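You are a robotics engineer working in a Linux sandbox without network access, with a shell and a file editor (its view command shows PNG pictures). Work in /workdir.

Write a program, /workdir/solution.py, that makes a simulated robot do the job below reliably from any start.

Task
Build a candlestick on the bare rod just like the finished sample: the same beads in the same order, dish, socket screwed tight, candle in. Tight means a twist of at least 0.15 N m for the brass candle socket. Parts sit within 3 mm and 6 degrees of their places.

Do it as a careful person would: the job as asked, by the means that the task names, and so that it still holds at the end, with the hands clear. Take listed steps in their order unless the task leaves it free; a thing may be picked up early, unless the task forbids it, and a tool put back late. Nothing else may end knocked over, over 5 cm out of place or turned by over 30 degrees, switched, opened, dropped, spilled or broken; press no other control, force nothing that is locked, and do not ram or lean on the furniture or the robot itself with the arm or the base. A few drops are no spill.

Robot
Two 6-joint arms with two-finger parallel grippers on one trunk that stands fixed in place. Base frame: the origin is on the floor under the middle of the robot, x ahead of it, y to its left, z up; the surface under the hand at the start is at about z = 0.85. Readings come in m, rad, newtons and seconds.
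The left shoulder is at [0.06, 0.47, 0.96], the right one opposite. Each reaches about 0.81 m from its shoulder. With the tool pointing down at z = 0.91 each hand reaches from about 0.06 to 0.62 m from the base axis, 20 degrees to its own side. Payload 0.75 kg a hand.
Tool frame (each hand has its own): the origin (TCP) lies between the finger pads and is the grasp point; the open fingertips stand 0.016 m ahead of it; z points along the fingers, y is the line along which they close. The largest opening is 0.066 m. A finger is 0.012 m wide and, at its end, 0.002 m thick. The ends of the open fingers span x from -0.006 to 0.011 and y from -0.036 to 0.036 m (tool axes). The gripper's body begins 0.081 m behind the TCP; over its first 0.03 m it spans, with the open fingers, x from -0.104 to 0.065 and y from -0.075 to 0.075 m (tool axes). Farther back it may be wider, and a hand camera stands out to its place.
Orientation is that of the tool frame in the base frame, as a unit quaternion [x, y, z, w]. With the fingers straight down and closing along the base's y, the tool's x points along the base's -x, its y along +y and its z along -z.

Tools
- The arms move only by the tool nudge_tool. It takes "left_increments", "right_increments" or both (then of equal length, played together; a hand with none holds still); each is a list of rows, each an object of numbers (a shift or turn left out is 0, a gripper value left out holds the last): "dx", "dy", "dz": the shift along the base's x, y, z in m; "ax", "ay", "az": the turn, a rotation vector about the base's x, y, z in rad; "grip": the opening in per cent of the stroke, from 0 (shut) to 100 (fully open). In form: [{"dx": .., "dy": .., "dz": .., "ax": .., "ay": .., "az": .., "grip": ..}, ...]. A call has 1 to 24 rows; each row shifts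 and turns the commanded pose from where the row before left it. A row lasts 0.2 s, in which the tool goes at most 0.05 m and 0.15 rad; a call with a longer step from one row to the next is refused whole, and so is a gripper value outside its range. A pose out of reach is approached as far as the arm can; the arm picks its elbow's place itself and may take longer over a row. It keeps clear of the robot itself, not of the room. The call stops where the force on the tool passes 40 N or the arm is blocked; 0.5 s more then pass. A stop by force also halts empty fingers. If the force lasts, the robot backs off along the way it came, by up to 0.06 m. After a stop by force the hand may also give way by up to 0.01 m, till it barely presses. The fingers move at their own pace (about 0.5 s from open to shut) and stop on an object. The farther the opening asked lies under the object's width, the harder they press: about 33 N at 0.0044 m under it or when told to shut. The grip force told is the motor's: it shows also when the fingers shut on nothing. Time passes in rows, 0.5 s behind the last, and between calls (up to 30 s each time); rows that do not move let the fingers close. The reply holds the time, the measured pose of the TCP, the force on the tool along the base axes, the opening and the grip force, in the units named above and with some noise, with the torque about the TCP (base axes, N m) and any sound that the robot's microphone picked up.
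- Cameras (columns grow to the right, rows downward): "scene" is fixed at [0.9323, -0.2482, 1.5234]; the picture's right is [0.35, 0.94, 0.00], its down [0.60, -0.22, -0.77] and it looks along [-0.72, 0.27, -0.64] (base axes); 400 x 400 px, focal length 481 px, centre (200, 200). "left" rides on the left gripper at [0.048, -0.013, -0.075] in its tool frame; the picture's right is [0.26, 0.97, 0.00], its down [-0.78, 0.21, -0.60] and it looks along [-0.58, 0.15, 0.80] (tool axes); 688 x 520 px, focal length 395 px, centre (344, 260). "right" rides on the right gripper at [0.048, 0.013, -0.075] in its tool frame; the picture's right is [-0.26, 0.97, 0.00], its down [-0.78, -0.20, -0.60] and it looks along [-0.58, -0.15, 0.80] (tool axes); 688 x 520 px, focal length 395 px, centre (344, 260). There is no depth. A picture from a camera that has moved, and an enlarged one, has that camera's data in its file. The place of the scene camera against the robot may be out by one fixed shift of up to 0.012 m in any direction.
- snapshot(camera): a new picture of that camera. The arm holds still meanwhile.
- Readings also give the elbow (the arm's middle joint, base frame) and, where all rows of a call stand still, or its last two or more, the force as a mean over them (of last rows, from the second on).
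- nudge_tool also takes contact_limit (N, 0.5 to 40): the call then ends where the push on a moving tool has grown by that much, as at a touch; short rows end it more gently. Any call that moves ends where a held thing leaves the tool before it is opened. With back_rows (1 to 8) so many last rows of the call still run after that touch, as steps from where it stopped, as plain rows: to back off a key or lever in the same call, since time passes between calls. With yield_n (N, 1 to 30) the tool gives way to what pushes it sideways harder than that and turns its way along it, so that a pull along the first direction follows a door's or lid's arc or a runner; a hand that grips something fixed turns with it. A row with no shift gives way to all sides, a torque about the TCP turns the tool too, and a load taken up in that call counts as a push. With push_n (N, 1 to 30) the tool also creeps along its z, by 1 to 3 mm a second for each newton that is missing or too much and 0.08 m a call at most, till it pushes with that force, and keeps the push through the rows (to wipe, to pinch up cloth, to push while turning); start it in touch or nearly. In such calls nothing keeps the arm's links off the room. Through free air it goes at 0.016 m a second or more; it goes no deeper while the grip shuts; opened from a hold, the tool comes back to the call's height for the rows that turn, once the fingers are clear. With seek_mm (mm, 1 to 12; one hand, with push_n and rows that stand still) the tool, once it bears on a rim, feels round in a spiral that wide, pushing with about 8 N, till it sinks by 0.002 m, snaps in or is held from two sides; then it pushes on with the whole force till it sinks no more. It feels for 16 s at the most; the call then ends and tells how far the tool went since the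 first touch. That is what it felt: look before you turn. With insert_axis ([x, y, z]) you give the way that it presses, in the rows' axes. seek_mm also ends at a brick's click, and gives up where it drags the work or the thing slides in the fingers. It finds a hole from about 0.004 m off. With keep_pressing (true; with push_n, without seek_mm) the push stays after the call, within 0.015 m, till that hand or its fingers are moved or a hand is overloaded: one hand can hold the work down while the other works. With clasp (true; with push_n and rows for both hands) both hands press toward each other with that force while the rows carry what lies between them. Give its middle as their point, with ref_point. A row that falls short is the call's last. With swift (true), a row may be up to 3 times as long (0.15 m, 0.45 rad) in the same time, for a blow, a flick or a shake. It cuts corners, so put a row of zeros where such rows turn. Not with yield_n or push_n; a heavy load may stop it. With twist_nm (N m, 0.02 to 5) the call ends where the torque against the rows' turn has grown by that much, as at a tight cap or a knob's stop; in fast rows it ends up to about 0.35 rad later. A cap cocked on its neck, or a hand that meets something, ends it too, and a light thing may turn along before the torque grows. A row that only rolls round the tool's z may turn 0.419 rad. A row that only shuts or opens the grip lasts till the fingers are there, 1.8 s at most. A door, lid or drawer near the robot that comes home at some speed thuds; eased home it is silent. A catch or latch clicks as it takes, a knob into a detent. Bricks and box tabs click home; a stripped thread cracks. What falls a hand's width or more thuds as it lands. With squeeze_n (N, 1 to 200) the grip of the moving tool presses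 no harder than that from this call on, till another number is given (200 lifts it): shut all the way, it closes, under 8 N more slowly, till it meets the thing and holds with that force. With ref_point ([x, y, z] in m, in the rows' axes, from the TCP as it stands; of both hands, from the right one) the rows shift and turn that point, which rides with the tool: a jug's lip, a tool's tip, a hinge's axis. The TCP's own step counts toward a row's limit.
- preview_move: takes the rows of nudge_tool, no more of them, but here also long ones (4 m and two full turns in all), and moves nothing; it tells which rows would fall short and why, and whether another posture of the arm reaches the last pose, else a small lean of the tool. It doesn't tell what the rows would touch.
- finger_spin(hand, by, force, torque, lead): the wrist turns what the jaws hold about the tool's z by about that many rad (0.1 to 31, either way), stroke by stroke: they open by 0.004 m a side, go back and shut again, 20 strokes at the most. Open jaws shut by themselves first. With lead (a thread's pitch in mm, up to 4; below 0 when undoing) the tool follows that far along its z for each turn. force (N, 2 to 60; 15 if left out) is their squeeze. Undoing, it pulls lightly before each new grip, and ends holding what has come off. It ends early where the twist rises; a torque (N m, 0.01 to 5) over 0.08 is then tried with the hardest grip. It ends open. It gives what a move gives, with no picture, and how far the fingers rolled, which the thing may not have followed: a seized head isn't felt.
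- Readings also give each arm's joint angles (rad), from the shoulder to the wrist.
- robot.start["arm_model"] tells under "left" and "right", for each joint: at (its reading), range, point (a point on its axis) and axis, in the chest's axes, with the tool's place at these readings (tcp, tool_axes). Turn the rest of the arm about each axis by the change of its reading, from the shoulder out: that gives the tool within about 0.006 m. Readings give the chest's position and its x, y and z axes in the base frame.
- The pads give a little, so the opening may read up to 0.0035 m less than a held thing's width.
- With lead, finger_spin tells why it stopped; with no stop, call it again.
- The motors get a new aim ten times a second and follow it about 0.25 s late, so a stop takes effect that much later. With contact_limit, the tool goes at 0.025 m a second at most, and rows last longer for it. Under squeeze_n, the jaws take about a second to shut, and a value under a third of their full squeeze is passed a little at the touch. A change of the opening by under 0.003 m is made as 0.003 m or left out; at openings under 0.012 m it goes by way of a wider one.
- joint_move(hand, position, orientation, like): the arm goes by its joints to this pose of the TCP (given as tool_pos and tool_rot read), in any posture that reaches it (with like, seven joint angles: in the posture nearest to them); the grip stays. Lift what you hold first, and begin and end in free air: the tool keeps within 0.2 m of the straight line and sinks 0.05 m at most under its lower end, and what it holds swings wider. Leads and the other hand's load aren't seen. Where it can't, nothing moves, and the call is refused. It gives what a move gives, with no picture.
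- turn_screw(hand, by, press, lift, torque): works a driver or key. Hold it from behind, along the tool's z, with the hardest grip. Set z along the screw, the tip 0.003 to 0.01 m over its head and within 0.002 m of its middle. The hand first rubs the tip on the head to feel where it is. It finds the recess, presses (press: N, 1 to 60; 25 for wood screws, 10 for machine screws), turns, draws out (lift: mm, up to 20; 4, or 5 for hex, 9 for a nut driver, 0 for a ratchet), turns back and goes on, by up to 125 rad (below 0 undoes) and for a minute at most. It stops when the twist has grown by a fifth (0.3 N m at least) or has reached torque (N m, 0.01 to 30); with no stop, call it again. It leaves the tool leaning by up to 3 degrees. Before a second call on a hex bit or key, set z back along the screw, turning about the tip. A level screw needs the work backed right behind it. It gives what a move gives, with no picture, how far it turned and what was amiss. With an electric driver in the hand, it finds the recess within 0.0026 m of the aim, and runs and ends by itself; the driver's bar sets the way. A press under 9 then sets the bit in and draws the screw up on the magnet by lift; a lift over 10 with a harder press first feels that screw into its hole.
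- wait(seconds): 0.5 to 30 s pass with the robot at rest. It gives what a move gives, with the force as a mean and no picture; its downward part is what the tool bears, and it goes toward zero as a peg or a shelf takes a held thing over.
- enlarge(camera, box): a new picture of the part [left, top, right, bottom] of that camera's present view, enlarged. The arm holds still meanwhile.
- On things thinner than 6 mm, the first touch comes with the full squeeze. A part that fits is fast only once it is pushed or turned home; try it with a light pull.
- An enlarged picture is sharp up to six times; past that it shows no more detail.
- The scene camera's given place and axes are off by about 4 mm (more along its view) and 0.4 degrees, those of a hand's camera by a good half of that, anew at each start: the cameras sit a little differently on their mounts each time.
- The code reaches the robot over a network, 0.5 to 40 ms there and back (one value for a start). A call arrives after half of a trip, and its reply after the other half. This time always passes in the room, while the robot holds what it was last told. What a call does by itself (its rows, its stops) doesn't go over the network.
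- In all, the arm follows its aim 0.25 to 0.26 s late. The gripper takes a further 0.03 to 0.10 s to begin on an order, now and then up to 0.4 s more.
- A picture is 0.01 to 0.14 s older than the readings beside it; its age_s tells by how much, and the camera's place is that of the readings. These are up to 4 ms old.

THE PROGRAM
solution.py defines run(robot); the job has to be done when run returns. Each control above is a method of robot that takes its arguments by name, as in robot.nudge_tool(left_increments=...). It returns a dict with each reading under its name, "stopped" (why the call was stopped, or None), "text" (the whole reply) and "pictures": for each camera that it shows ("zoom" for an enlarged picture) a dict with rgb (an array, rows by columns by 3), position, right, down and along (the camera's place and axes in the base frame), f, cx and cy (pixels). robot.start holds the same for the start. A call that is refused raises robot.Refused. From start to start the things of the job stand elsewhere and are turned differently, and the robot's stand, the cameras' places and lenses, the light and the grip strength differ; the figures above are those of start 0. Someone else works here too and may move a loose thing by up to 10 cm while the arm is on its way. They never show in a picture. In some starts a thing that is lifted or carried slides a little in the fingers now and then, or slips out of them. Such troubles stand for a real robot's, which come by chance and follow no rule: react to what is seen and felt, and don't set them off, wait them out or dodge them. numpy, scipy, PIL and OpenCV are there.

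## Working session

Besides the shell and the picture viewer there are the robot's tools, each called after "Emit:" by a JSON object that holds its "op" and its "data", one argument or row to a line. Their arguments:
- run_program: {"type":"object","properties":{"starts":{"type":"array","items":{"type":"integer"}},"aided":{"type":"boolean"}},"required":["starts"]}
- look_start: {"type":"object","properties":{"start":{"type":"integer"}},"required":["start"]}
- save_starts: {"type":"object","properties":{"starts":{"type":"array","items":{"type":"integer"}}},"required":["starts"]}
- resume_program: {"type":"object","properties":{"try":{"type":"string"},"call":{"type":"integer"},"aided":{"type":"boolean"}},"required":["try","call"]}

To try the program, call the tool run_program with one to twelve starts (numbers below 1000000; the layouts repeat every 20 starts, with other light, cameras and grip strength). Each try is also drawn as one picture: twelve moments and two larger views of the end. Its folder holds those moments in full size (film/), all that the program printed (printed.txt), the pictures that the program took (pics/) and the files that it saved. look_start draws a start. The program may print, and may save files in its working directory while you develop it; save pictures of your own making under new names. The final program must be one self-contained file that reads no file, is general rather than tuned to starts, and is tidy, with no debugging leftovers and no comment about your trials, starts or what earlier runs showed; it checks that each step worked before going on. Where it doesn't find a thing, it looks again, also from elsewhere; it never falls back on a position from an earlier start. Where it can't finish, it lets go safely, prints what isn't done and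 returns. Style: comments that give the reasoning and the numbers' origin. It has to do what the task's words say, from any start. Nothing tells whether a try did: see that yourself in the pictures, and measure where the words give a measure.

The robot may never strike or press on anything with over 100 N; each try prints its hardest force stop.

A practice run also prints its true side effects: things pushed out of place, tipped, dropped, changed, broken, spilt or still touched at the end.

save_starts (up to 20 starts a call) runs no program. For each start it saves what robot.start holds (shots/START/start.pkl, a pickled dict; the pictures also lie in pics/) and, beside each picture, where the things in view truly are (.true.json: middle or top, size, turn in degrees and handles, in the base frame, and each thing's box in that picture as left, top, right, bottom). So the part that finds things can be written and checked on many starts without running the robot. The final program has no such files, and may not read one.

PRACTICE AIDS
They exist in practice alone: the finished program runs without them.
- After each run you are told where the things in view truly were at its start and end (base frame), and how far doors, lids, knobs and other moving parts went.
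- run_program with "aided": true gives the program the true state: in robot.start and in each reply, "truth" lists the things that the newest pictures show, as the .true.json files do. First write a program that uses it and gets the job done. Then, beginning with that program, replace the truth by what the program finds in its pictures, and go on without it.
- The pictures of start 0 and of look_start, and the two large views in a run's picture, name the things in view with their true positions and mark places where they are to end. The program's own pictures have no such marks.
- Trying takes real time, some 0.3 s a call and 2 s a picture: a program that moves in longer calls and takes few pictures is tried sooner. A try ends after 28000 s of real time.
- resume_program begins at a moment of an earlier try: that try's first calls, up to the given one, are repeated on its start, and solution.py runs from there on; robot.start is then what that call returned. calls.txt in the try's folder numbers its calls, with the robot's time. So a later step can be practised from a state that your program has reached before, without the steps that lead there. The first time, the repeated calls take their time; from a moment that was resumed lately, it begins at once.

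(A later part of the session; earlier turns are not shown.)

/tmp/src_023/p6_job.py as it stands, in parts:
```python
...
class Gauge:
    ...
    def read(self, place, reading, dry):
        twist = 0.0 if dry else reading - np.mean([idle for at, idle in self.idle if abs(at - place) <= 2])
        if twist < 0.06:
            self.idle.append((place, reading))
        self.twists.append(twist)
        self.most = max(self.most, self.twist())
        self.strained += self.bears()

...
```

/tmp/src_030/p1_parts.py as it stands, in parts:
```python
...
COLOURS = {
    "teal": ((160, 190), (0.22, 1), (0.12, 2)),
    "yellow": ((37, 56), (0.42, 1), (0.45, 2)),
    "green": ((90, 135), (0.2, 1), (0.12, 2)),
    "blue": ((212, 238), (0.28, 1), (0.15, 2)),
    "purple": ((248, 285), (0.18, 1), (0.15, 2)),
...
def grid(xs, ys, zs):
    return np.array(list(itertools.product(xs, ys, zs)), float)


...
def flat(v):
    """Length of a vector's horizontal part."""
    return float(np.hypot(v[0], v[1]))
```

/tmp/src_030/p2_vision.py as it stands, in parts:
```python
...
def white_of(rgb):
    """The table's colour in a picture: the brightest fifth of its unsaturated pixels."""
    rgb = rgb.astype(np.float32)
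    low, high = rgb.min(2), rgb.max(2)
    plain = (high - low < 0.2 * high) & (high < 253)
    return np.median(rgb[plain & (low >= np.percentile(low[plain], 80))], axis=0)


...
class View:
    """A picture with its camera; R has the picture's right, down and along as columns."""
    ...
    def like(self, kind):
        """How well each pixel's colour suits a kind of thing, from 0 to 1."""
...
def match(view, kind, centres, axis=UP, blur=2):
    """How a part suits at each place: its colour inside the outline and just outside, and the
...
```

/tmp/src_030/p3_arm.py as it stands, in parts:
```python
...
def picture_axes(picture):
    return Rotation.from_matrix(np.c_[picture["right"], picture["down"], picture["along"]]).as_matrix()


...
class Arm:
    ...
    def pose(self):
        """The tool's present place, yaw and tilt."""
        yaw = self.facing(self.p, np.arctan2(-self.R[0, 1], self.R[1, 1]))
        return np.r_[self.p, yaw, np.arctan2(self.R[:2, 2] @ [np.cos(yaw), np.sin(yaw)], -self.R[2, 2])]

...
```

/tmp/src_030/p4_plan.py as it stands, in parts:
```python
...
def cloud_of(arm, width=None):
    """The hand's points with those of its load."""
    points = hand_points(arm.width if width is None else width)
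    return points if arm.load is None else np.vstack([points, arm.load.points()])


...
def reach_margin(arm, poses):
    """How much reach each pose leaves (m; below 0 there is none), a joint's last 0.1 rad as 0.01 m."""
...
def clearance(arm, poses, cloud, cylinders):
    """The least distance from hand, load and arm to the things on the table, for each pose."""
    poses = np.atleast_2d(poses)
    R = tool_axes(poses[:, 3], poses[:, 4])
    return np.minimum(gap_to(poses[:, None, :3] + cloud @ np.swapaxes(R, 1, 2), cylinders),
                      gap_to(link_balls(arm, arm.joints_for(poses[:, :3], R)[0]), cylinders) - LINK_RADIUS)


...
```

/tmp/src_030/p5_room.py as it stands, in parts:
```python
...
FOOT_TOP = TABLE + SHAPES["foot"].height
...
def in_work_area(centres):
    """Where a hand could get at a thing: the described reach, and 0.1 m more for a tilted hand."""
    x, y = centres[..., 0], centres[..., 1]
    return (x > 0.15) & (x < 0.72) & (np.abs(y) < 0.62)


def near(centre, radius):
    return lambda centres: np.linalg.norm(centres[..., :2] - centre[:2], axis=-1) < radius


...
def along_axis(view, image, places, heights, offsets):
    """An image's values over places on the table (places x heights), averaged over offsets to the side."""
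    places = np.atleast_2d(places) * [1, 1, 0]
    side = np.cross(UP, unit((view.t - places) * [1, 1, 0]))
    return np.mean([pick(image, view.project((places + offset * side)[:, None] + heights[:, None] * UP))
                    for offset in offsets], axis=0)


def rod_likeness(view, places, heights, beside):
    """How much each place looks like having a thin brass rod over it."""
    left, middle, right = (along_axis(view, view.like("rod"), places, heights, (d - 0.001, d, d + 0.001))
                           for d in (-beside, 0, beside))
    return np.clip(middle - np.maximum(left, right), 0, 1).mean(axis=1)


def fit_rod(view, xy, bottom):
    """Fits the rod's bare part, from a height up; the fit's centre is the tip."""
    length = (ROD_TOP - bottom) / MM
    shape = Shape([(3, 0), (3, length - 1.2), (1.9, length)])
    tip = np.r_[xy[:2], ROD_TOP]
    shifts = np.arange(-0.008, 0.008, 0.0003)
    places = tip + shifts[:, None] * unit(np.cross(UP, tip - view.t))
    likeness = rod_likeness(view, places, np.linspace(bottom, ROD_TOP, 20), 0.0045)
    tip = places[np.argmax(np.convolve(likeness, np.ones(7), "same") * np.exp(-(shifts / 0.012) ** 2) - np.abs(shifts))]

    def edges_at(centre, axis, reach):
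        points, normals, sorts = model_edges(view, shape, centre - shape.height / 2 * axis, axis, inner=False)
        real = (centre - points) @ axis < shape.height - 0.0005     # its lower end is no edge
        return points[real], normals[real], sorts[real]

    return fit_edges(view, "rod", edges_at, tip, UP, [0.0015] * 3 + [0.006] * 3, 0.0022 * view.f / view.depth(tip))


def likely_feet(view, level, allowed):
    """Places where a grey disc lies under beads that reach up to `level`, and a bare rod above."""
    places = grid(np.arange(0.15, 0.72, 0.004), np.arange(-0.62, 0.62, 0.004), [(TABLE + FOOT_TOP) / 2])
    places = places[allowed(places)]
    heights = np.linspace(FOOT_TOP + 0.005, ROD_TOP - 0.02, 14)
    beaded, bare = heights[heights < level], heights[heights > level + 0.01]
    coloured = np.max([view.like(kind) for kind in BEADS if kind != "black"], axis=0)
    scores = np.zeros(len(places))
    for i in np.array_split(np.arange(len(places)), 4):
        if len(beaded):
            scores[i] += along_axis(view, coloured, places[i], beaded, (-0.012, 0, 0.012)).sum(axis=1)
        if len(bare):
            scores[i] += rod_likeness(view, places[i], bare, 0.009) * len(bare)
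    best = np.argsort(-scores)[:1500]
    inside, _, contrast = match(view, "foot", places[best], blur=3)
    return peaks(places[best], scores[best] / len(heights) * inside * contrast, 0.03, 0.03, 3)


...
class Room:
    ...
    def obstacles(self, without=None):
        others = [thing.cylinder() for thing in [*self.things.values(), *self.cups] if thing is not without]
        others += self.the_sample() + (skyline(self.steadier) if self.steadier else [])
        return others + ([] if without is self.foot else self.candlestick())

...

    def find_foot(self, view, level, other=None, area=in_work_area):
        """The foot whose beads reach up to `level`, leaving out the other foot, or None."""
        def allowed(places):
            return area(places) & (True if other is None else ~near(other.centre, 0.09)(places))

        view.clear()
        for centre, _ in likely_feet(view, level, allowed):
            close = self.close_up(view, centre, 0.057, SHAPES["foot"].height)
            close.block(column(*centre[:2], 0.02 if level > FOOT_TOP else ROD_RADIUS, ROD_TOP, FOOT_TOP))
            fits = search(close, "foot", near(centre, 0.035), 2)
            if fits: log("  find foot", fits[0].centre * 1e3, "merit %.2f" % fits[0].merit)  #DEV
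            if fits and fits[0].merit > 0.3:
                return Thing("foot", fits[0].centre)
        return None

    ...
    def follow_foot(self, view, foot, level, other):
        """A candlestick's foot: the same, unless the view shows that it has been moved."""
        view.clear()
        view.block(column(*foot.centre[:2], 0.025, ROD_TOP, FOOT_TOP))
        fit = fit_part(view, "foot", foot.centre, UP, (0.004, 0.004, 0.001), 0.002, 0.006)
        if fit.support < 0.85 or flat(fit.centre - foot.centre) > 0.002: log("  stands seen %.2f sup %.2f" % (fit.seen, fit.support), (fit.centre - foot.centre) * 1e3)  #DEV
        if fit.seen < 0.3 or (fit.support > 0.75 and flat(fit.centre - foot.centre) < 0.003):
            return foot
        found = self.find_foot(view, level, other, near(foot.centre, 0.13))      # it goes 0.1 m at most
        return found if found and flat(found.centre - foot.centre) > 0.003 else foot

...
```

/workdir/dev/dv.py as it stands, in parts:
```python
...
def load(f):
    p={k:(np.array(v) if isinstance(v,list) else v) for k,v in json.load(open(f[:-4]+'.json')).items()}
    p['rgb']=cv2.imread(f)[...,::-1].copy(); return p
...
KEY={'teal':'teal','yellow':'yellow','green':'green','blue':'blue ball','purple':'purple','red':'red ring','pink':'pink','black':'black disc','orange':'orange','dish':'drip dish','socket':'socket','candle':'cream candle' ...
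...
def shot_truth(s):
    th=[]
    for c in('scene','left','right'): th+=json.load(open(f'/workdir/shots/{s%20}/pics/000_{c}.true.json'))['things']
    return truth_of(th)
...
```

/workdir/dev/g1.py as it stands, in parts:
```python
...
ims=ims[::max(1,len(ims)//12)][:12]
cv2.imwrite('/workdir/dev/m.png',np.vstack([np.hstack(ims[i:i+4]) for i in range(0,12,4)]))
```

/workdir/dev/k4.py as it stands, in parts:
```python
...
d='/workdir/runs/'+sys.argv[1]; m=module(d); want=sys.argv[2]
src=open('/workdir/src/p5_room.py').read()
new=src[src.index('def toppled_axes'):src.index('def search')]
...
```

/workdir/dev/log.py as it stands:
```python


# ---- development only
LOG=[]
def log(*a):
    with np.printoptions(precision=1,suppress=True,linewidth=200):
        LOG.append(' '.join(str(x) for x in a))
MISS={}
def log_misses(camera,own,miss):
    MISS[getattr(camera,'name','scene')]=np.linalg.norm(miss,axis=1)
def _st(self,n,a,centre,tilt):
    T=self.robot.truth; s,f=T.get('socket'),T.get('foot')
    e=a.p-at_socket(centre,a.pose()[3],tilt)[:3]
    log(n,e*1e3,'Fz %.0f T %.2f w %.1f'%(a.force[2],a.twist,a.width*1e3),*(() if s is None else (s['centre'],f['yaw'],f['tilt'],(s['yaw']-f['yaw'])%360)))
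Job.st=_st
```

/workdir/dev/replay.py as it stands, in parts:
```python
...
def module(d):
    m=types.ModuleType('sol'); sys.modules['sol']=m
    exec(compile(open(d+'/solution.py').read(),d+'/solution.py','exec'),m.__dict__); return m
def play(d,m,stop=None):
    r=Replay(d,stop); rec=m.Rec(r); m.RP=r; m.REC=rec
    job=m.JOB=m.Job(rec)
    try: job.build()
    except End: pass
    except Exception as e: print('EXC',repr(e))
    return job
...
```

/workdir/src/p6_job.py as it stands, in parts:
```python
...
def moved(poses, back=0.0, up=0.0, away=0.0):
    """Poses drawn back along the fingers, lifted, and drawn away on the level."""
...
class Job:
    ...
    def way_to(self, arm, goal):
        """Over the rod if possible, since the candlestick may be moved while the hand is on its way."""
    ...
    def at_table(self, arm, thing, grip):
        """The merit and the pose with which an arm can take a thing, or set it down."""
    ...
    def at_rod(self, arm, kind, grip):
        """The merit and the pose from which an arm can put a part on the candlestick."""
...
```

View /workdir/runs/034_start56/film.png

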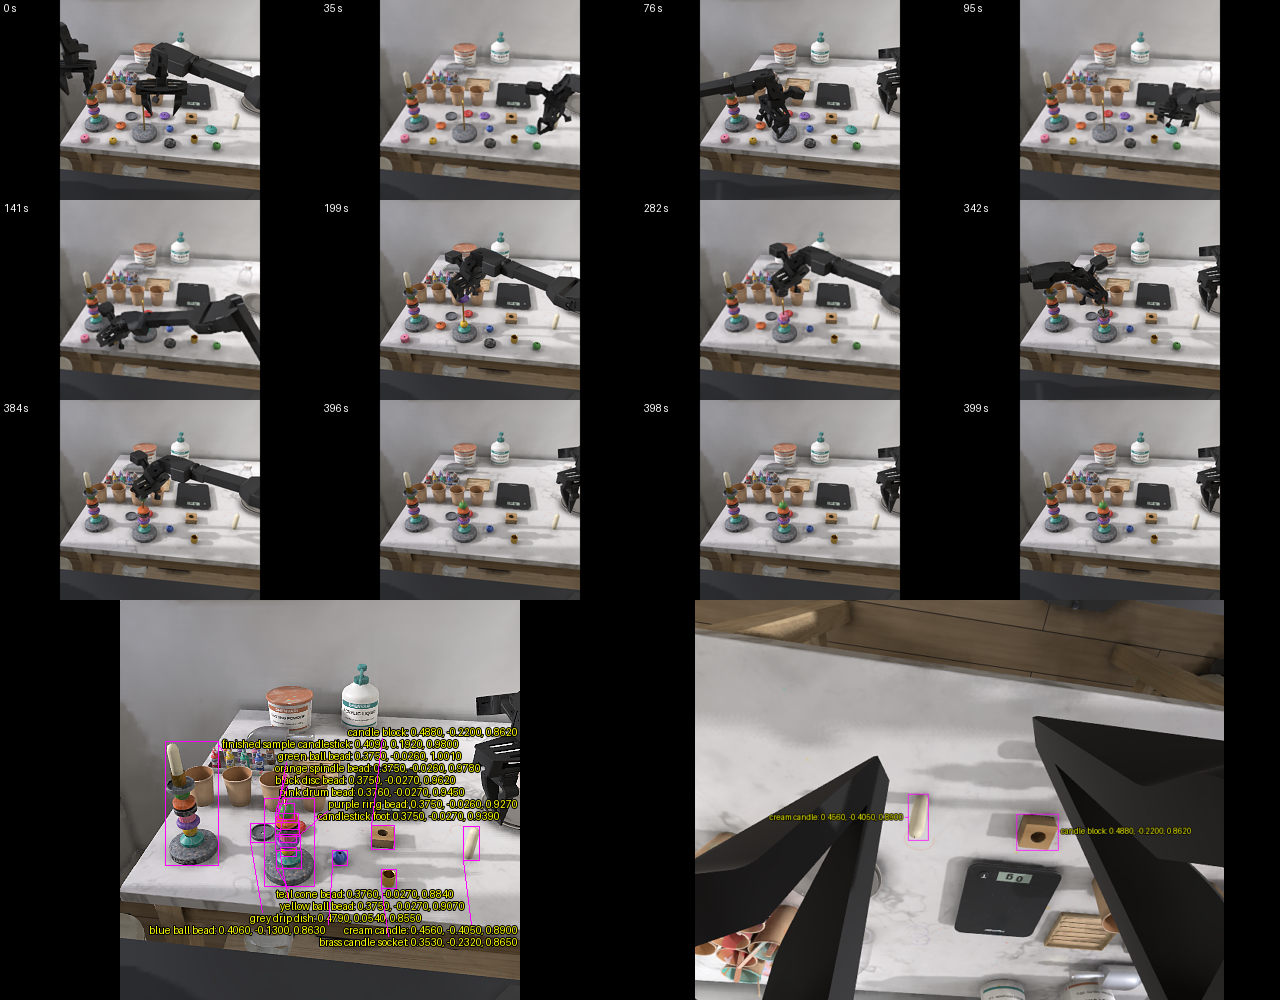

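```bash
cd /workdir; grep -h "find foot" runs/0[23]*/log.txt | awk '{print $NF}' | sort -n | uniq -c | tr '\n' ' '; grep "find foot" runs/0[23]*/log.txt | awk '$NF<0.8'; cat > dev/k7.py <<'P'
exec(open('/workdir/dev/replay.py').read().split("if __name__")[0])
d='/workdir/runs/034_start56'; m=module(d); job=play(d,m,316)
pickle.dump(None,open('/tmp/x','wb'))
room=job.room; thing=room.things['dish']
print(np.array(room.obstacles())*1e3)
for arm in job.arms:
    print(arm.name,arm.pose()*1e3)
    for grip in m.GRIPS:
        a=job.at_rod(arm,'dish',grip)[0]; b,pose=job.at_table(arm,thing,grip)
        print(' ',grip,'rod %.2f table %.2f'%(a,b),pose*1e3,end=' ')
        if b>-np.inf:
            g=m.moved(pose,back=0.05)
            print('gap %.1f reach %.1f'%(m.clearance(arm,g,m.cloud_of(arm),room.obstacles())[0]*1e3,m.reach_margin(arm,g)[0]*1e3),end=' ')
            try: print(len(job.way_to(arm,g)))
            except m.Setback: print('no way')
        else: print()
P
python3 dev/k7.py; sed -n 290,301p src/p6_job.py
```

```text
      1 0.31       1 0.32       1 0.34       1 0.54       1 0.58       5 0.59       6 0.60      12 0.61       7 0.62       6 0.63      10 0.65      17 0.66      20 0.67       6 0.68       6 0.69      12 0.70      30 0.71       7 0.72       2 0.73       2 0.77      11 0.78       1 0.79       2 0.80       2 0.84       3 0.85       5 0.86       1 0.87      14 0.88       4 0.89      10 0.90      13 0.91       7 0.92      18 0.93       8 0.94      27 0.95      33 0.96      24 0.97      21 0.98       5 0.99       1 1.00 runs/022_start1/log.txt:  find foot [414.8 321.4 862. ] merit 0.60
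runs/022_start1/log.txt:  find foot [416.8 313.9 862. ] merit 0.62
runs/022_start1/log.txt:  find foot [416.8 313.9 862. ] merit 0.67
runs/022_start1/log.txt:  find foot [417.  313.7 862. ] merit 0.67
runs/022_start1/log.txt:  find foot [417.  313.6 862. ] merit 0.67
runs/022_start1/log.txt:  find foot [417.2 313.9 862. ] merit 0.67
runs/022_start1/log.txt:  find foot [417.1 313.9 862. ] merit 0.61
runs/022_start1/log.txt:  find foot [417.1 313.8 862. ] merit 0.61
runs/022_start1/log.txt:  find foot [417.1 313.8 862. ] merit 0.67
runs/022_start1/log.txt:  find foot [417.1 313.8 862. ] merit 0.66
runs/022_start1/log.txt:  find foot [417.  313.8 862. ] merit 0.60
runs/022_start1/log.txt:  find foot [417.  313.9 862. ] merit 0.67
runs/022_start1/log.txt:  find foot [417.1 313.9 862. ] merit 0.65
runs/022_start1/log.txt:  find foot [417.3 313.7 862. ] merit 0.60
runs/022_start1/log.txt:  find foot [417.3 313.7 862. ] merit 0.60
runs/022_start1/log.txt:  find foot [417.2 313.6 862. ] merit 0.65
runs/022_start1/log.txt:  find foot [417.2 313.6 862. ] merit 0.66
runs/022_start1/log.txt:  find foot [417.3 313.5 862. ] merit 0.63
runs/022_start1/log.txt:  find foot [417.3 313.5 862. ] merit 0.65
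runs/022_start1/log.txt:  find foot [417.2 313.7 862. ] merit 0.63
runs/022_start1/log.txt:  find foot [417.2 313.7 862. ] merit 0.62
runs/022_start1/log.txt:  find foot [417.2 313.7 862. ] merit 0.67
runs/022_start14/log.txt:  find foot [462.1 296.9 862. ] merit 0.78
runs/022_start2/log.txt:  find foot [417.6 258.5 862. ] merit 0.79
runs/022_start2/log.txt:  find foot [417.4 259.  862. ] merit 0.73
runs/022_start2/log.txt:  find foot [417.4 259.  862. ] merit 0.73
runs/022_start6/log.txt:  find foot [449.5  91.5 862. ] merit 0.31
runs/022_start7/log.txt:  find foot [332.4 -88.5 862. ] merit 0.68
runs/023_start1/log.txt:  find foot [414.7 321.4 862. ] merit 0.61
runs/023_start1/log.txt:  find foot [416.9 313.7 862. ] merit 0.59
runs/023_start1/log.txt:  find foot [416.9 313.7 862. ] merit 0.63
runs/023_start1/log.txt:  find foot [417.  313.6 862. ] merit 0.68
runs/023_start1/log.txt:  find foot [417.  313.7 862. ] merit 0.59
runs/023_start1/log.txt:  find foot [417.1 313.7 862. ] merit 0.62
runs/023_start1/log.txt:  find foot [417.1 313.7 862. ] merit 0.61
runs/023_start1/log.txt:  find foot [417.  313.9 862. ] merit 0.67
runs/023_start1/log.txt:  find foot [416.9 313.9 862. ] merit 0.67
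runs/023_start1/log.txt:  find foot [416.9 314.  862. ] merit 0.66
runs/023_start1/log.txt:  find foot [416.9 314.  862. ] merit 0.61
runs/023_start1/log.txt:  find foot [416.9 314.  862. ] merit 0.67
runs/023_start1/log.txt:  find foot [416.9 314.1 862. ] merit 0.67
runs/023_start1/log.txt:  find foot [417.2 313.8 862. ] merit 0.58
runs/023_start1/log.txt:  find foot [417.2 313.8 862. ] merit 0.66
runs/023_start1/log.txt:  find foot [417.1 313.7 862. ] merit 0.65
runs/023_start1/log.txt:  find foot [417.1 313.7 862. ] merit 0.66
runs/023_start1/log.txt:  find foot [417.3 313.6 862. ] merit 0.59
runs/023_start1/log.txt:  find foot [417.2 313.6 862. ] merit 0.65
runs/023_start1/log.txt:  find foot [417.3 313.5 862. ] merit 0.62
runs/023_start1/log.txt:  find foot [417.3 313.5 862. ] merit 0.67
runs/023_start1/log.txt:  find foot [417.4 313.5 862. ] merit 0.68
runs/023_start14/log.txt:  find foot [453.5 311.8 862. ] merit 0.77
runs/023_start14/log.txt:  find foot [463.2 296.8 862. ] merit 0.78
runs/023_start4/log.txt:  find foot [397.4 227.1 862. ] merit 0.78
runs/023_start4/log.txt:  find foot [400.5 214.6 862. ] merit 0.78
runs/024_start1/log.txt:  find foot [414.7 321.4 862. ] merit 0.61
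runs/024_start1/log.txt:  find foot [416.7 313.5 862. ] merit 0.59
runs/024_start1/log.txt:  find foot [416.6 313.5 862. ] merit 0.61
runs/024_start1/log.txt:  find foot [416.8 313.5 862. ] merit 0.65
runs/024_start1/log.txt:  find foot [416.9 313.5 862. ] merit 0.66
runs/024_start1/log.txt:  find foot [416.8 313.4 862. ] merit 0.61
runs/024_start1/log.txt:  find foot [416.8 313.4 862. ] merit 0.59
runs/024_start1/log.txt:  find foot [416.7 313.5 862. ] merit 0.66
runs/024_start1/log.txt:  find foot [416.7 313.5 862. ] merit 0.65
runs/024_start1/log.txt:  find foot [416.7 313.4 862. ] merit 0.60
runs/024_start1/log.txt:  find foot [416.7 313.4 862. ] merit 0.66
runs/024_start1/log.txt:  find foot [416.9 313.4 862. ] merit 0.66
runs/024_start1/log.txt:  find foot [416.9 313.4 862. ] merit 0.65
runs/024_start1/log.txt:  find foot [417.  313.2 862. ] merit 0.61
runs/024_start1/log.txt:  find foot [417.  313.2 862. ] merit 0.61
runs/024_start1/log.txt:  find foot [416.9 313.1 862. ] merit 0.67
runs/024_start1/log.txt:  find foot [416.9 313.2 862. ] merit 0.67
runs/024_start1/log.txt:  find foot [417.1 313.1 862. ] merit 0.66
runs/024_start1/log.txt:  find foot [417.1 313.1 862. ] merit 0.66
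runs/024_start1/log.txt:  find foot [417.2 313.1 862. ] merit 0.66
runs/024_start1/log.txt:  find foot [417.2 313.1 862. ] merit 0.68
runs/024_start1/log.txt:  find foot [417.2 313.1 862. ] merit 0.66
runs/024_start1/log.txt:  find foot [417.2 313.1 862. ] merit 0.67
runs/024_start4/log.txt:  find foot [397.4 227.1 862. ] merit 0.78
runs/024_start4/log.txt:  find foot [400.5 214.4 862. ] merit 0.78
runs/025_start4/log.txt:  find foot [397.4 227.1 862. ] merit 0.78
runs/025_start4/log.txt:  find foot [400.3 214.9 862. ] merit 0.77
runs/026_start1/log.txt:  find foot [414.7 321.4 862. ] merit 0.61
runs/026_start1/log.txt:  find foot [416.3 313.6 862. ] merit 0.63
runs/026_start1/log.txt:  find foot [416.3 313.6 862. ] merit 0.63
runs/026_start1/log.txt:  find foot [416.5 313.4 862. ] merit 0.66
runs/026_start1/log.txt:  find foot [416.5 313.4 862. ] merit 0.66
runs/026_start1/log.txt:  find foot [416.8 313.8 862. ] merit 0.68
runs/026_start1/log.txt:  find foot [416.8 313.8 862. ] merit 0.67
runs/026_start1/log.txt:  find foot [416.7 313.7 862. ] merit 0.63
runs/026_start1/log.txt:  find foot [416.7 313.7 862. ] merit 0.65
runs/026_start1/log.txt:  find foot [416.7 313.8 862. ] merit 0.65
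runs/026_start1/log.txt:  find foot [416.7 313.8 862. ] merit 0.62
runs/026_start1/log.txt:  find foot [416.8 313.8 862. ] merit 0.67
runs/026_start1/log.txt:  find foot [416.8 313.8 862. ] merit 0.66
runs/026_start1/log.txt:  find foot [417.  313.5 862. ] merit 0.62
runs/026_start1/log.txt:  find foot [417.  313.5 862. ] merit 0.62
runs/026_start1/log.txt:  find foot [417.  313.4 862. ] merit 0.67
runs/026_start1/log.txt:  find foot [417.  313.4 862. ] merit 0.66
runs/026_start1/log.txt:  find foot [417.2 313.3 862. ] merit 0.61
runs/026_start1/log.txt:  find foot [417.1 313.3 862. ] merit 0.60
runs/026_start1/log.txt:  find foot [417.3 313.3 862. ] merit 0.69
runs/026_start1/log.txt:  find foot [417.3 313.3 862. ] merit 0.67
runs/026_start1/log.txt:  find foot [417.3 313.3 862. ] merit 0.67
runs/026_start1/log.txt:  find foot [417.3 313.3 862. ] merit 0.68
runs/026_start4/log.txt:  find foot [397.4 227.1 862. ] merit 0.78
runs/026_start4/log.txt:  find foot [400.8 214.6 862. ] merit 0.78
runs/027_start13/log.txt:  find foot [414.4 151.7 862. ] merit 0.71
runs/027_start13/log.txt:  find foot [418.3 148.6 862. ] merit 0.71
runs/027_start13/log.txt:  find foot [418.3 148.6 862. ] merit 0.71
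runs/027_start13/log.txt:  find foot [418.5 148.8 862. ] merit 0.71
runs/027_start13/log.txt:  find foot [418.5 148.8 862. ] merit 0.70
runs/027_start13/log.txt:  find foot [418.2 149.  862. ] merit 0.71
runs/027_start13/log.txt:  find foot [418.2 149.  862. ] merit 0.71
runs/027_start13/log.txt:  find foot [418.1 149.1 862. ] merit 0.71
runs/027_start13/log.txt:  find foot [418.1 149.1 862. ] merit 0.71
runs/027_start13/log.txt:  find foot [418.1 149.  862. ] merit 0.71
runs/027_start13/log.txt:  find foot [418.1 149.  862. ] merit 0.72
runs/027_start13/log.txt:  find foot [418.2 148.9 862. ] merit 0.71
runs/027_start13/log.txt:  find foot [418.2 148.9 862. ] merit 0.70
runs/027_start13/log.txt:  find foot [418.1 148.9 862. ] merit 0.72
runs/027_start13/log.txt:  find foot [418.1 148.9 862. ] merit 0.71
runs/027_start13/log.txt:  find foot [418.2 149.  862. ] merit 0.71
runs/027_start13/log.txt:  find foot [418.2 149.  862. ] merit 0.69
runs/027_start13/log.txt:  find foot [418.2 149.  862. ] merit 0.69
runs/027_start13/log.txt:  find foot [418.2 149.  862. ] merit 0.69
runs/027_start13/log.txt:  find foot [418.2 148.8 862. ] merit 0.71
runs/027_start13/log.txt:  find foot [418.2 148.8 862. ] merit 0.71
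runs/027_start13/log.txt:  find foot [418.1 148.9 862. ] merit 0.71
runs/027_start13/log.txt:  find foot [418.1 148.9 862. ] merit 0.71
runs/027_start13/log.txt:  find foot [418.  148.9 862. ] merit 0.71
runs/027_start13/log.txt:  find foot [418.  148.9 862. ] merit 0.71
runs/027_start13/log.txt:  find foot [418.1 148.9 862. ] merit 0.71
runs/027_start13/log.txt:  find foot [418.1 148.9 862. ] merit 0.72
runs/027_start13/log.txt:  find foot [418.1 148.9 862. ] merit 0.71
runs/027_start5/log.txt:  find foot [372.9 207.5 862. ] merit 0.54
runs/028_start13/log.txt:  find foot [414.4 151.7 862. ] merit 0.72
runs/028_start13/log.txt:  find foot [419.1 148.5 862. ] merit 0.69
runs/028_start13/log.txt:  find foot [419.1 148.5 862. ] merit 0.69
runs/028_start13/log.txt:  find foot [419.  148.7 862. ] merit 0.71
runs/028_start13/log.txt:  find foot [418.9 148.7 862. ] merit 0.70
runs/028_start13/log.txt:  find foot [418.6 148.9 862. ] merit 0.70
runs/028_start13/log.txt:  find foot [418.6 148.8 862. ] merit 0.71
runs/028_start13/log.txt:  find foot [418.7 148.8 862. ] merit 0.71
runs/028_start13/log.txt:  find foot [418.7 148.8 862. ] merit 0.71
runs/028_start13/log.txt:  find foot [418.6 149.  862. ] merit 0.70
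runs/028_start13/log.txt:  find foot [418.6 149.  862. ] merit 0.72
runs/028_start13/log.txt:  find foot [418.6 149.  862. ] merit 0.71
runs/028_start13/log.txt:  find foot [418.6 149.  862. ] merit 0.70
runs/028_start13/log.txt:  find foot [418.5 148.9 862. ] merit 0.71
runs/028_start13/log.txt:  find foot [418.5 148.9 862. ] merit 0.72
runs/028_start13/log.txt:  find foot [418.5 149.  862. ] merit 0.70
runs/028_start13/log.txt:  find foot [418.5 149.  862. ] merit 0.70
runs/028_start13/log.txt:  find foot [418.4 149.2 862. ] merit 0.71
runs/028_start13/log.txt:  find foot [418.4 149.2 862. ] merit 0.70
runs/028_start13/log.txt:  find foot [418.3 149.2 862. ] merit 0.72
runs/028_start13/log.txt:  find foot [418.3 149.2 862. ] merit 0.70
runs/028_start13/log.txt:  find foot [418.2 149.  862. ] merit 0.71
runs/028_start13/log.txt:  find foot [418.2 149.1 862. ] merit 0.70
runs/028_start13/log.txt:  find foot [418.2 149.1 862. ] merit 0.71
runs/028_start13/log.txt:  find foot [418.2 149.1 862. ] merit 0.70
runs/028_start13/log.txt:  find foot [418.1 149.1 862. ] merit 0.71
runs/029_start4/log.txt:  find foot [397.4 227.1 862. ] merit 0.78
runs/029_start4/log.txt:  find foot [399.8 214.8 862. ] merit 0.78
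runs/034_start49/log.txt:  find foot [719.5 275.3 862. ] merit 0.34
runs/034_start49/log.txt:  find foot [714.5 270.6 862. ] merit 0.32
The teal bead is in place.
The yellow bead is in place.
The purple bead is in place.
The pink bead is in place.
The black bead is in place.
The orange bead is in place.
The green bead is in place.
Setback: there is no free way.
[[ 407.2 -131.2   15.5  876. ]
 [ 503.2  -21.    24.5  865. ]
 [ 456.8 -406.4   10.5  930. ]
 [ 353.7 -233.1   13.8  880. ]
 [ 480.7   53.6   27.9  858.2]
 [ 489.6 -221.8   30.   874. ]
 [ 591.7  236.    38.5  933. ]
 [ 599.   137.3   38.5  933. ]
 [ 596.7   44.9   38.5  933. ]
 [ 603.9  -51.9   38.5  933. ]
 [ 410.4  192.    51.9  874. ]
 [ 410.4  192.    28.  1027.8]
 [ 410.4  192.    14.  1112. ]
 [ 377.2  -28.3   51.9  874. ]
 [ 377.2  -28.3    3.  1027.8]
 [ 377.2  -28.3   25.  1014. ]]
left [ 208.4  360.2 1140.6 -401.3   11. ]
  0.6 rod 1.50 table 0.75 [ 479.4   54.   870.3 -330.4  600. ] gap 5.2 reach 40.2 no way
  0.45 rod -inf table 0.85 [ 481.2   53.4  870.3 -330.4  450. ] gap 6.6 reach 60.5 5
  0.3 rod -inf table 1.13 [ 481.3   53.4  869.8 -330.4  300. ] gap 11.1 reach 57.9 5
  0.7 rod 1.50 table 0.66 [ 477.7   54.6  870.  -330.4  700. ] gap 5.1 reach 29.7 4
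  0.8 rod 1.44 table -inf [  483.4    57.8   869.6 -2130.4   800. ] 
right [ 229.  -380.2 1141.5  395.4    1.3]
  0.6 rod 1.50 table -inf [ 479.5   54.2  870.3 -456.4  600. ] 
  0.45 rod 1.50 table -inf [ 481.2   53.3  870.3 -456.4  450. ] 
  0.3 rod 1.17 table -inf [ 481.2   53.3  869.8 -456.4  300. ] 
  0.7 rod 1.50 table 0.33 [ 480.9   50.4  870.  1643.6  700. ] gap 9.4 reach 34.2 4
  0.8 rod 1.44 table -inf [ 476.2   55.8  869.6 -456.4  800. ] 
        return min(seat, palm + hold_offset(shape, grip)[1] + shape.height / 2)

    def best_carry(self, thing, at_goal):
        """The merit, arm, grip and first pose of the best way to take a thing to a goal."""
        ways = []
        for arm, grip in itertools.product(self.arms, GRIPS if thing.upright() else GRIPS + TOPPLED_GRIPS):
            merit, pose = self.at_table(arm, thing, grip)
            if merit > -np.inf:
                merit += at_goal(arm, grip) - abs(grip - GRIPS[0])
            ways.append((merit, arm, grip, pose))
        return max(ways, key=lambda way: way[0])
```

```bash
cd /workdir; cat > dev/k7.py <<'P'
exec(open('/workdir/dev/replay.py').read().split("if __name__")[0])
d='/workdir/runs/034_start49'; m=module(d)
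lf=m.likely_feet
def f(view,level,allowed):
    r=lf(view,level,allowed); print(level,[(c*1e3,round(float(s),3)) for c,s in r]); m.V=view; return r
m.likely_feet=f
job=play(d,m,8)
v=m.V; P=np.array([[.303,.098,.862],[.297,.105,.862],[.7195,.275,.862]])
P=np.vstack([P,m.grid(np.arange(.285,.31,.004),np.arange(.095,.115,.004),[.862])])
h=np.linspace(m.FOOT_TOP+.005,m.ROD_TOP-.02,14); h=h[h>m.FOOT_TOP+.01]
a=m.rod_likeness(v,P,h,.009); i,o,c=m.match(v,'foot',P,blur=3)
print(np.c_[P[:,:2]*1e3,a*100,i*100,c*100][np.r_[0,1,2,3+np.argsort(-a[3:])[:4]]])
im=cv2.imread(sorted(glob.glob(d+'/pics/*scene.png'))[1]); like=v.like('rod'); print(like.shape)
big=np.hstack([im,np.repeat((like*255).astype(np.uint8)[...,None],3,2)])
cv2.imwrite('/workdir/dev/m.png',cv2.resize(np.hstack([big[140:340,200:400],big[140:340,600:800]]),None,fx=4,fy=4,interpolation=cv2.INTER_NEAREST))
P
python3 dev/k7.py; sed -n 1,150p src/p2_vision.py; grep -n -B2 -A32 "COLOURS" src/p1_parts.py | sed -n 1,70p
```

```text
1.014 [(array([410., 292., 862.]), 0.361), (array([706., 224., 862.]), 0.165), (array([398., 320., 862.]), 0.151)]
0.874 [(array([710., 268., 862.]), 0.068), (array([294., 108., 862.]), 0.046), (array([718., 236., 862.]), 0.045)]
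[[303.   98.    5.4 100.   67.5]
 [297.  105.    6.1  99.9  74.6]
 [719.5 275.    2.   60.7  39.7]
 [289.  111.    9.7  99.6  41.5]
 [285.  115.    9.   97.2  22. ]
 [285.  111.    6.7  99.7  29.5]
 [293.  107.    6.4 100.   69.1]]
(400, 400)
# ----------------------------------------------------------------------------------------
# Seeing: colour tells what a thing is, its outline fitted to the edges tells where it is.
# ----------------------------------------------------------------------------------------

def white_of(rgb):
    """The table's colour in a picture: the brightest fifth of its unsaturated pixels."""
    rgb = rgb.astype(np.float32)
    low, high = rgb.min(2), rgb.max(2)
    plain = (high - low < 0.2 * high) & (high < 253)
    return np.median(rgb[plain & (low >= np.percentile(low[plain], 80))], axis=0)


def within(x, low, high, soft):
    """1 inside a range, falling to 0 over `soft` across each of its ends."""
    return np.clip(np.minimum(x - low, high - x) / soft + 0.5, 0, 1)


def pick(image, pixels):
    """An image's values at fractional pixels (an array of n x m x 2)."""
    pixels = np.asarray(pixels, np.float32)
    return cv2.remap(image, pixels[..., 0], pixels[..., 1], cv2.INTER_LINEAR,
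                     borderMode=cv2.BORDER_CONSTANT, borderValue=0)


class View:
    """A picture with its camera; R has the picture's right, down and along as columns."""

    def __init__(self, picture, camera, read):
        self.camera, self.read = camera, read
        self.t, self.R = camera.camera_pose(*read)
        self.f, self.centre = picture["f"], np.array([picture["cx"], picture["cy"]]) - 0.5
        # The colour cast stays, but each picture has its own exposure. Only a picture that is
        # nearly all table is dimmed, and by under a third, so a darker "white" isn't the table.
        balanced = picture["rgb"] / camera.white
        level = max(0.7, np.percentile(balanced[::3, ::3].min(axis=2), 90))
        self.rgb = cv2.GaussianBlur((balanced / level).astype(np.float32), (0, 0), 0.7)
        self.size = np.array(self.rgb.shape[1::-1])
        self.hsv = cv2.cvtColor(self.rgb, cv2.COLOR_RGB2HSV)
        # Edges are sought in brightness and two colour differences. Colour weighs more,
        # since shadows make edges in brightness alone.
        self.tone = cv2.transform(self.rgb, np.float32([[.33, .33, .33], [1.3, -1.3, 0], [0, 1.3, -1.3]]))
        self.free = np.ones(self.rgb.shape[:2], np.float32)     # 0 where the view is blocked
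        self.likeness = {}
        self.keep()

    def keep(self):
        """What is marked as blocked so far stays so."""
        self.kept = self.free.copy()

    def clear(self):
        self.free[:] = self.kept

    def project(self, points):
        local = (np.asarray(points) - self.t) @ self.R
        return self.centre + self.f * local[..., :2] / np.maximum(local[..., 2:], 0.003)

    def depth(self, point):
        return (point - self.t) @ self.R[:, 2]

    def shows(self, point, margin=0.0):
        u = self.project(point)
        return self.depth(point) > 0.02 and bool(np.all((u > margin) & (u < self.size - margin)))

    def block(self, points, margin=0):
        """Marks the convex body spanned by these points as standing in the way."""
        if self.depth(points).min() < 0.005:
            return
        hull = cv2.convexHull(np.clip(self.project(points), -9000, 9000).astype(np.int32))
        cv2.fillConvexPoly(self.free, hull, 0)
        if margin:
            cv2.polylines(self.free, [hull], True, 0, int(2 * margin) + 1)

    def like(self, kind):
        """How well each pixel's colour suits a kind of thing, from 0 to 1."""
        if kind not in self.likeness:
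            hue, sat, val = COLOURS[kind]
            h, s, v = cv2.split(self.hsv)
            p = within(s, sat[0] or -1, sat[1] + (sat[1] == 1), 0.02 + 0.15 * sat[0])
            p *= within(v, *val, 0.08)
            if hue:
                off = (h - np.mean(hue) + 180) % 360 - 180
                p *= within(np.abs(off), -99, np.ptp(hue) / 2, 2 + 0.1 * np.ptp(hue))
            self.likeness[kind] = p.astype(np.float32)
        return self.likeness[kind]


def circles(profile, centre, axis, count=72):
    """Points on the circles (radius, height) around an axis: circles x count x 3."""
    e, g = across(axis)
    a = np.linspace(0, 2 * np.pi, count, endpoint=False)[:, None]
    profile = np.asarray(profile)
    return centre + profile[:, 1, None, None] * axis + profile[:, 0, None, None] * (np.cos(a) * e + np.sin(a) * g)


def border(view, points, count):
    """Evenly spaced points on the outline of a convex body, and its normals in the picture."""
    u = view.project(points)
    order = cv2.convexHull(u.astype(np.float32), returnPoints=False)[:, 0]
    order = np.r_[order, order[0]]
    sides = np.diff(u[order], axis=0)
    length = np.r_[0, np.cumsum(np.linalg.norm(sides, axis=1))]
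    at = (np.arange(count) + 0.5) / count * length[-1]
    i = np.searchsorted(length, at) - 1
    part = ((at - length[i]) / (length[i + 1] - length[i]))[:, None]
    return points[order[i]] * (1 - part) + points[order[i + 1]] * part, unit(sides[i][:, ::-1] * [1, -1])


OUTLINE, HOLE, CREASE = 0, 1, 2


def model_edges(view, shape, centre, axis, inner):
    """Where a shape should show edges: points in space, normals in the picture, sorts."""
    parts = [border(view, circles(shape.profile, centre, axis).reshape(-1, 3), 110) + (OUTLINE,)]
    for r, z, face, hole in shape.rings if inner else ():
        ring, eye = circles([(r, z)], centre, axis)[0], unit(view.t - centre - z * axis)
        points, normals = border(view, ring, 24 if r < 0.005 else 48)
        if face == 0:                   # on the side: its nearer part shows
            shown = unit(points - centre - z * axis) @ unit(eye - axis * (eye @ axis)) > 0.3
            parts.append((points[shown], normals[shown], CREASE))
        elif face * eye @ axis > 0.15:  # seen from under 9 degrees, a circle is too flat to be told
            parts.append((points, normals, HOLE if hole else CREASE))
    return (np.vstack([p[0] for p in parts]), np.vstack([p[1] for p in parts]),
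            np.concatenate([np.full(len(p[0]), p[2]) for p in parts]))


def find_edges(view, kind, pixels, normals, sorts, reach):
    """For each model point: the offset to the best edge along its normal, and its merit."""
    step = max(0.7, reach / 16)
    n = int(np.ceil(reach / step)) + 5
    t = np.arange(-n, n + 1) * step
    line = pixels[:, None] + t[:, None] * normals[:, None]
    side = normals[:, None, ::-1] * [1.2, -1.2] * step
    tone = (pick(view.tone, line - side) + pick(view.tone, line) + pick(view.tone, line + side)) / 3
    slope = np.gradient(tone, axis=1)
    rise = np.linalg.norm(slope, axis=2) / (0.25 + np.minimum(tone[..., 0], 0.6))
    colour, free = pick(view.like(kind), line), pick(view.free, line)
    k = np.arange(5, 2 * n - 4)
    inside = (colour[:, k - 3] + colour[:, k - 4] + colour[:, k - 5]) / 3
    outside = (colour[:, k + 3] + colour[:, k + 4] + colour[:, k + 5]) / 3
    brighter = slope[:, k, 0] > 0
    outline = (0.15 + 0.85 * inside) * (np.where(brighter, 1, 0.3) if kind in GREY else 1 - 0.75 * outside)
    if kind == "socket":                # at a glancing angle brass mirrors whatever is near
        outline = np.maximum(outline, 0.7)
    hole = brighter * within(tone[:, k - 3, 0], -1, 0.3, 0.25)
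    suits = np.select([sorts[:, None] == OUTLINE, sorts[:, None] == HOLE], [outline, hole], 0.6)
    peak = (rise[:, k] >= rise[:, k - 1]) & (rise[:, k] > rise[:, k + 1])
    clear = np.minimum(free[:, k - 3], free[:, k + 3]) > 0.99
    merit = rise[:, k] ** 2 / (rise[:, k] ** 2 + 0.03 ** 2) * rise[:, k] ** 0.25 * 1.5 * suits * peak * clear
    best = np.argmax(merit * np.exp(-1.5 * (t[k] / reach) ** 2), axis=1)
    rows = np.arange(len(best))
80-# Colour of each kind once the table is balanced to white: ranges of hue (degrees),
81-# saturation and brightness, as they appear in sun and shade.
82:COLOURS = {
83-    "teal": ((160, 190), (0.22, 1), (0.12, 2)),
84-    "yellow": ((37, 56), (0.42, 1), (0.45, 2)),
85-    "green": ((90, 135), (0.2, 1), (0.12, 2)),
86-    "blue": ((212, 238), (0.28, 1), (0.15, 2)),
87-    "purple": ((248, 285), (0.18, 1), (0.15, 2)),
88-    "red": ((-6, 8), (0.35, 1), (0.25, 2)),
89-    "pink": ((-38, -11), (0.18, 1), (0.3, 2)),
90-    "orange": ((10, 23.5), (0.45, 1), (0.45, 2)),
91-    "black": (None, (0, 0.14), (0.1, 0.52)),
92-    "dish": ((185, 250), (0.04, 0.2), (0.2, 0.9)),
93-    "foot": (None, (0, 0.28), (0.2, 0.85)),
94-    "socket": ((30, 50), (0.55, 1), (0.12, 2)),
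95-    "rod": ((30, 52), (0.45, 1), (0.15, 2)),
96-    "candle": ((33, 62), (0.09, 0.33), (0.45, 2)),
97-    "cup": ((22, 34), (0.3, 0.8), (0.15, 0.95)),
98-    "block": ((28, 38), (0.33, 0.55), (0.35, 1.0)),
99-}
100-
101-
102-def grid(xs, ys, zs):
103-    return np.array(list(itertools.product(xs, ys, zs)), float)
104-
105-
106-def unit(v):
107-    v = np.asarray(v, float)
108-    return v / np.maximum(np.linalg.norm(v, axis=-1, keepdims=True), 1e-12)
109-
110-
111-def turn(rotvec):
112-    return Rotation.from_rotvec(rotvec).as_matrix()
113-
114-
```

View /workdir/dev/m.png

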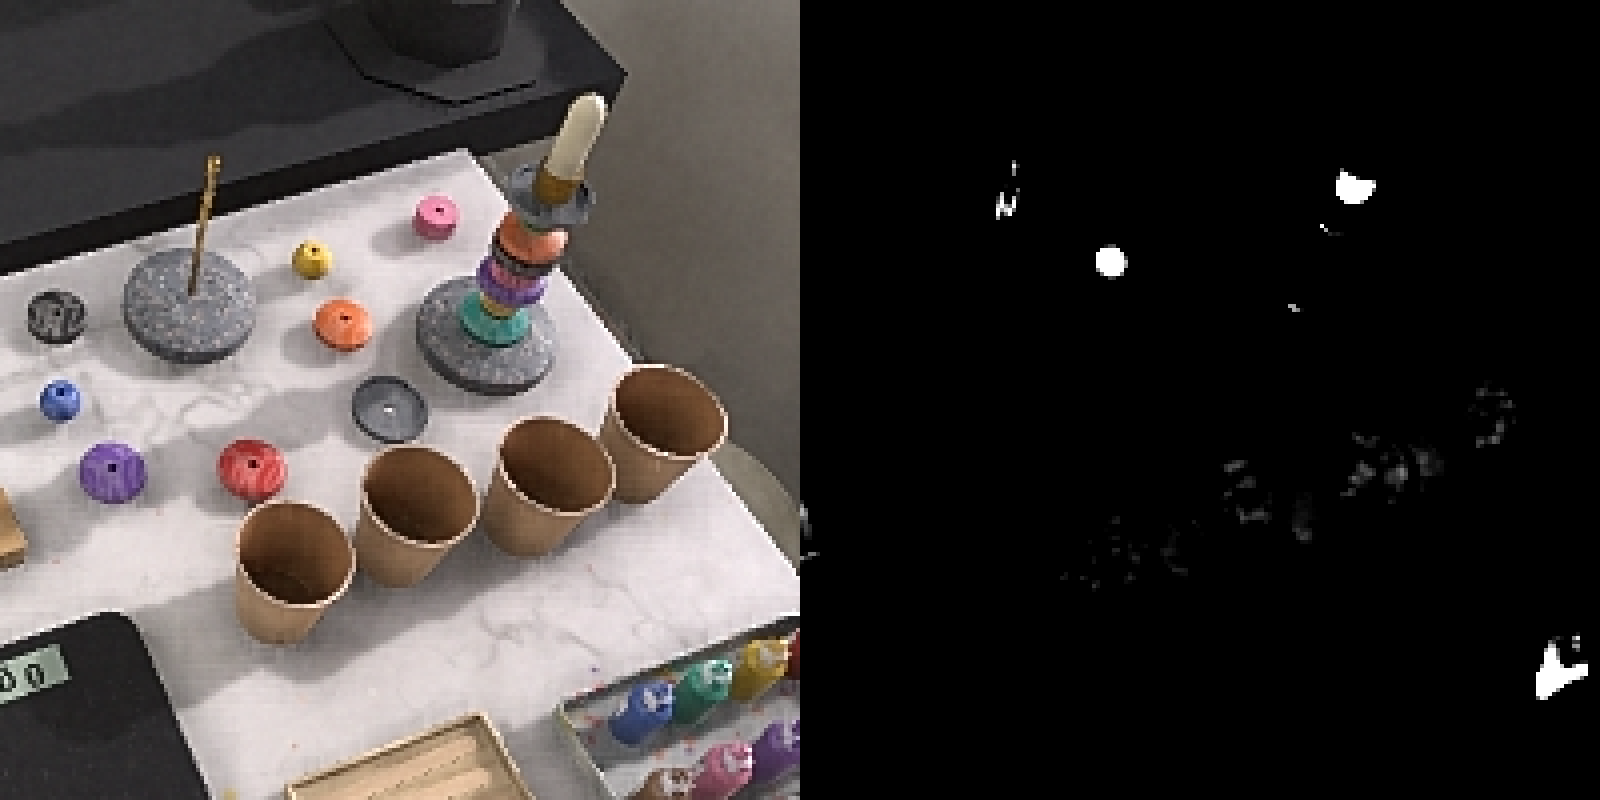

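```bash
cd /workdir; ls shots | wc -l; cat > dev/k8.py <<'P'
exec(open('/workdir/dev/dv.py').read())
from multiprocessing import Pool
class Cam:
    calibrated=False
    def __init__(s,p): s.white=white_of(p['rgb'])
    def camera_pose(s,t,R): return t,R
files=[(int(s),f'/workdir/shots/{s}/pics/000_scene.png') for s in os.listdir('/workdir/shots')]
seen=set()
for d in sorted(glob.glob('/workdir/runs/0[23]*')):
    s=int(d.split('start')[1]); fs=sorted(glob.glob(d+'/pics/*scene.png'),key=lambda f:int(os.path.basename(f).split('_')[0]))
    fs=[f for f in fs if 0<int(os.path.basename(f).split('_')[0])<8]
    if fs and s not in seen: seen.add(s); files.append((s,fs[0]))
SPECS=[COLOURS['rod'],((30,52),(0.3,1),(0.15,2)),((30,56),(0.2,1),(0.15,2)),((30,60),(0.13,1),(0.15,2))]
def one(a):
    s,f=a; p=load(f); T=shot_truth(s); out=[]
    for spec in SPECS:
        COLOURS['rod']=spec
        v=View(p,Cam(p),(p['position'],picture_axes(p)))
        r=likely_feet(v,FOOT_TOP,lambda P:in_work_area(P)&~near(T['sample'],.09)(P))
        t=max([sc for c,sc in r if flat(c-T['foot'])<.035],default=0); o=max([sc for c,sc in r if flat(c-T['foot'])>.06],default=0)
        out.append((t,o))
    return out
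with Pool(os.cpu_count()) as P: R=np.array(P.map(one,files))
for k,spec in enumerate(SPECS):
    t,o=R[:,k].T; print(spec,'missed',(t==0).sum(),'not first',(t<=o).sum(),'ratio<2',(t<2*o).sum(),'of',len(t),'true pct',np.percentile(t,[5,25,50])*100)
for (s,f),r in zip(files,R):
    if (r[:,0]<1.5*r[:,1]).any() or (r[:,0]==0).any(): print(s,'run' if 'runs' in f else 'shot',(r*100).round().astype(int).tolist())
P
nproc; time python3 dev/k8.py
```

```text
80
2
((30, 52), (0.45, 1), (0.15, 2)) missed 6 not first 9 ratio<2 5 of 115 true pct [ 2.4 20.5 33.7]
((30, 52), (0.3, 1), (0.15, 2)) missed 1 not first 2 ratio<2 1 of 115 true pct [21.  45.9 53. ]
((30, 56), (0.2, 1), (0.15, 2)) missed 1 not first 1 ratio<2 0 of 115 true pct [41.7 51.8 59.2]
((30, 60), (0.13, 1), (0.15, 2)) missed 1 not first 1 ratio<2 0 of 115 true pct [42.5 53.9 60.3]
403 shot [[0, 0], [35, 0], [55, 0], [54, 0]]
49 shot [[5, 7], [26, 6], [48, 6], [60, 6]]
59 shot [[0, 0], [0, 0], [0, 0], [0, 0]]
52 shot [[0, 0], [36, 0], [58, 0], [62, 0]]
807 shot [[0, 0], [28, 0], [54, 0], [57, 0]]
10949 run [[0, 0], [15, 4], [26, 8], [30, 8]]
4343 run [[5, 6], [19, 8], [26, 7], [19, 0]]
8747 run [[0, 6], [5, 6], [24, 8], [43, 6]]
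403 run [[3, 3], [36, 0], [59, 0], [57, 0]]
49 run [[4, 7], [27, 7], [47, 7], [60, 7]]
real	1m4.666s
user	1m54.538s
sys	0m8.057s
```

```bash
cd /workdir; python3 - <<'P'
import re
def sub(f,a,b):
    s=open(f).read(); assert s.count(a)==1,(f,a,s.count(a)); open(f,'w').write(s.replace(a,b))
sub('src/p1_parts.py','''    "rod": ((30, 52), (0.45, 1), (0.15, 2)),
''','''    "rod": ((30, 52), (0.45, 1), (0.15, 2)),
    "far rod": ((30, 60), (0.15, 1), (0.15, 2)),        # two pixels wide, it blends with what is behind
''')
f='src/p5_room.py'
sub(f,'def rod_likeness(view, places, heights, beside):','def rod_likeness(view, kind, places, heights, beside):')
sub(f,'along_axis(view, view.like("rod"), places,','along_axis(view, view.like(kind), places,')
sub(f,'rod_likeness(view, places, np.linspace','rod_likeness(view, "rod", places, np.linspace')
sub(f,'rod_likeness(view, places[i], bare','rod_likeness(view, "far rod", places[i], bare')
sub(f,'''    def find_foot(self, view, level, other=None, area=in_work_area):
        """The foot whose beads reach up to `level`, leaving out the other foot, or None."""
''','''    def find_foot(self, view, level, other=None, area=in_work_area, least=0.5):
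        """The foot whose beads reach up to `level`, leaving out the other foot, or None.

        A foot in plain view has a merit of over 0.5; clutter has up to 0.35.
        """
''')
sub(f,"if fits and fits[0].merit > 0.3:","if fits and fits[0].merit > least:")
sub(f,'''        found = self.find_foot(view, level, other, near(foot.centre, 0.13))      # it goes 0.1 m at most
''','''        # It goes 0.1 m at most, and there a hand may hide part of it.
        found = self.find_foot(view, level, other, near(foot.centre, 0.13), least=0.3)
''')
P
cat > dev/k9.py <<'P'
exec(open('/workdir/dev/dv.py').read())
Ts=[shot_truth(s) for s in range(20)]
for k in KEY:
    P=np.array([(T[k]-T['blue'])[:2] for T in Ts if k in T])*1e3
    print(k,len(P),'med',np.median(P,0),'min',P.min(0),'max',P.max(0))
print(np.array([T['blue'][:2] for T in Ts]).T*1e3)
for s in (0,5,9): print([(t['name'],np.round((np.array(t['centre'])-Ts[s]['blue'])[:2]*1e3)) for t in json.load(open(f'/workdir/shots/{s}/pics/000_scene.true.json'))['things'] if 'cup' in t['name']])
sh=[]
for s in sorted(int(d) for d in os.listdir('/workdir/shots')):
    st=pickle.load(open(f'/workdir/shots/{s}/start.pkl','rb'))
    sh.append(np.r_[st['chest position'],np.array(st['arm_model']['left']['point'])[1]+st['chest position'],np.array(st['arm_model']['right']['point'])[1]+st['chest position']])
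print(np.min(sh,0)*1e3,np.max(sh,0)*1e3)
P
python3 dev/k9.py; cat dev/log.py
```

```text
# ---- development only
LOG=[]
def log(*a):
    with np.printoptions(precision=1,suppress=True,linewidth=200):
        LOG.append(' '.join(str(x) for x in a))
MISS={}
def log_misses(camera,own,miss):
    MISS[getattr(camera,'name','scene')]=np.linalg.norm(miss,axis=1)
def _st(self,n,a,centre,tilt):
    T=self.robot.truth; s,f=T.get('socket'),T.get('foot')
    e=a.p-at_socket(centre,a.pose()[3],tilt)[:3]
    log(n,e*1e3,'Fz %.0f T %.2f w %.1f'%(a.force[2],a.twist,a.width*1e3),*(() if s is None else (s['centre'],f['yaw'],f['tilt'],(s['yaw']-f['yaw'])%360)))
Job.st=_stTraceback (most recent call last):
  File "/workdir/dev/k9.py", line 4, in <module>
    P=np.array([(T[k]-T['blue'])[:2] for T in Ts if k in T])*1e3
                      ~^^^^^^^^
KeyError: 'blue'
```

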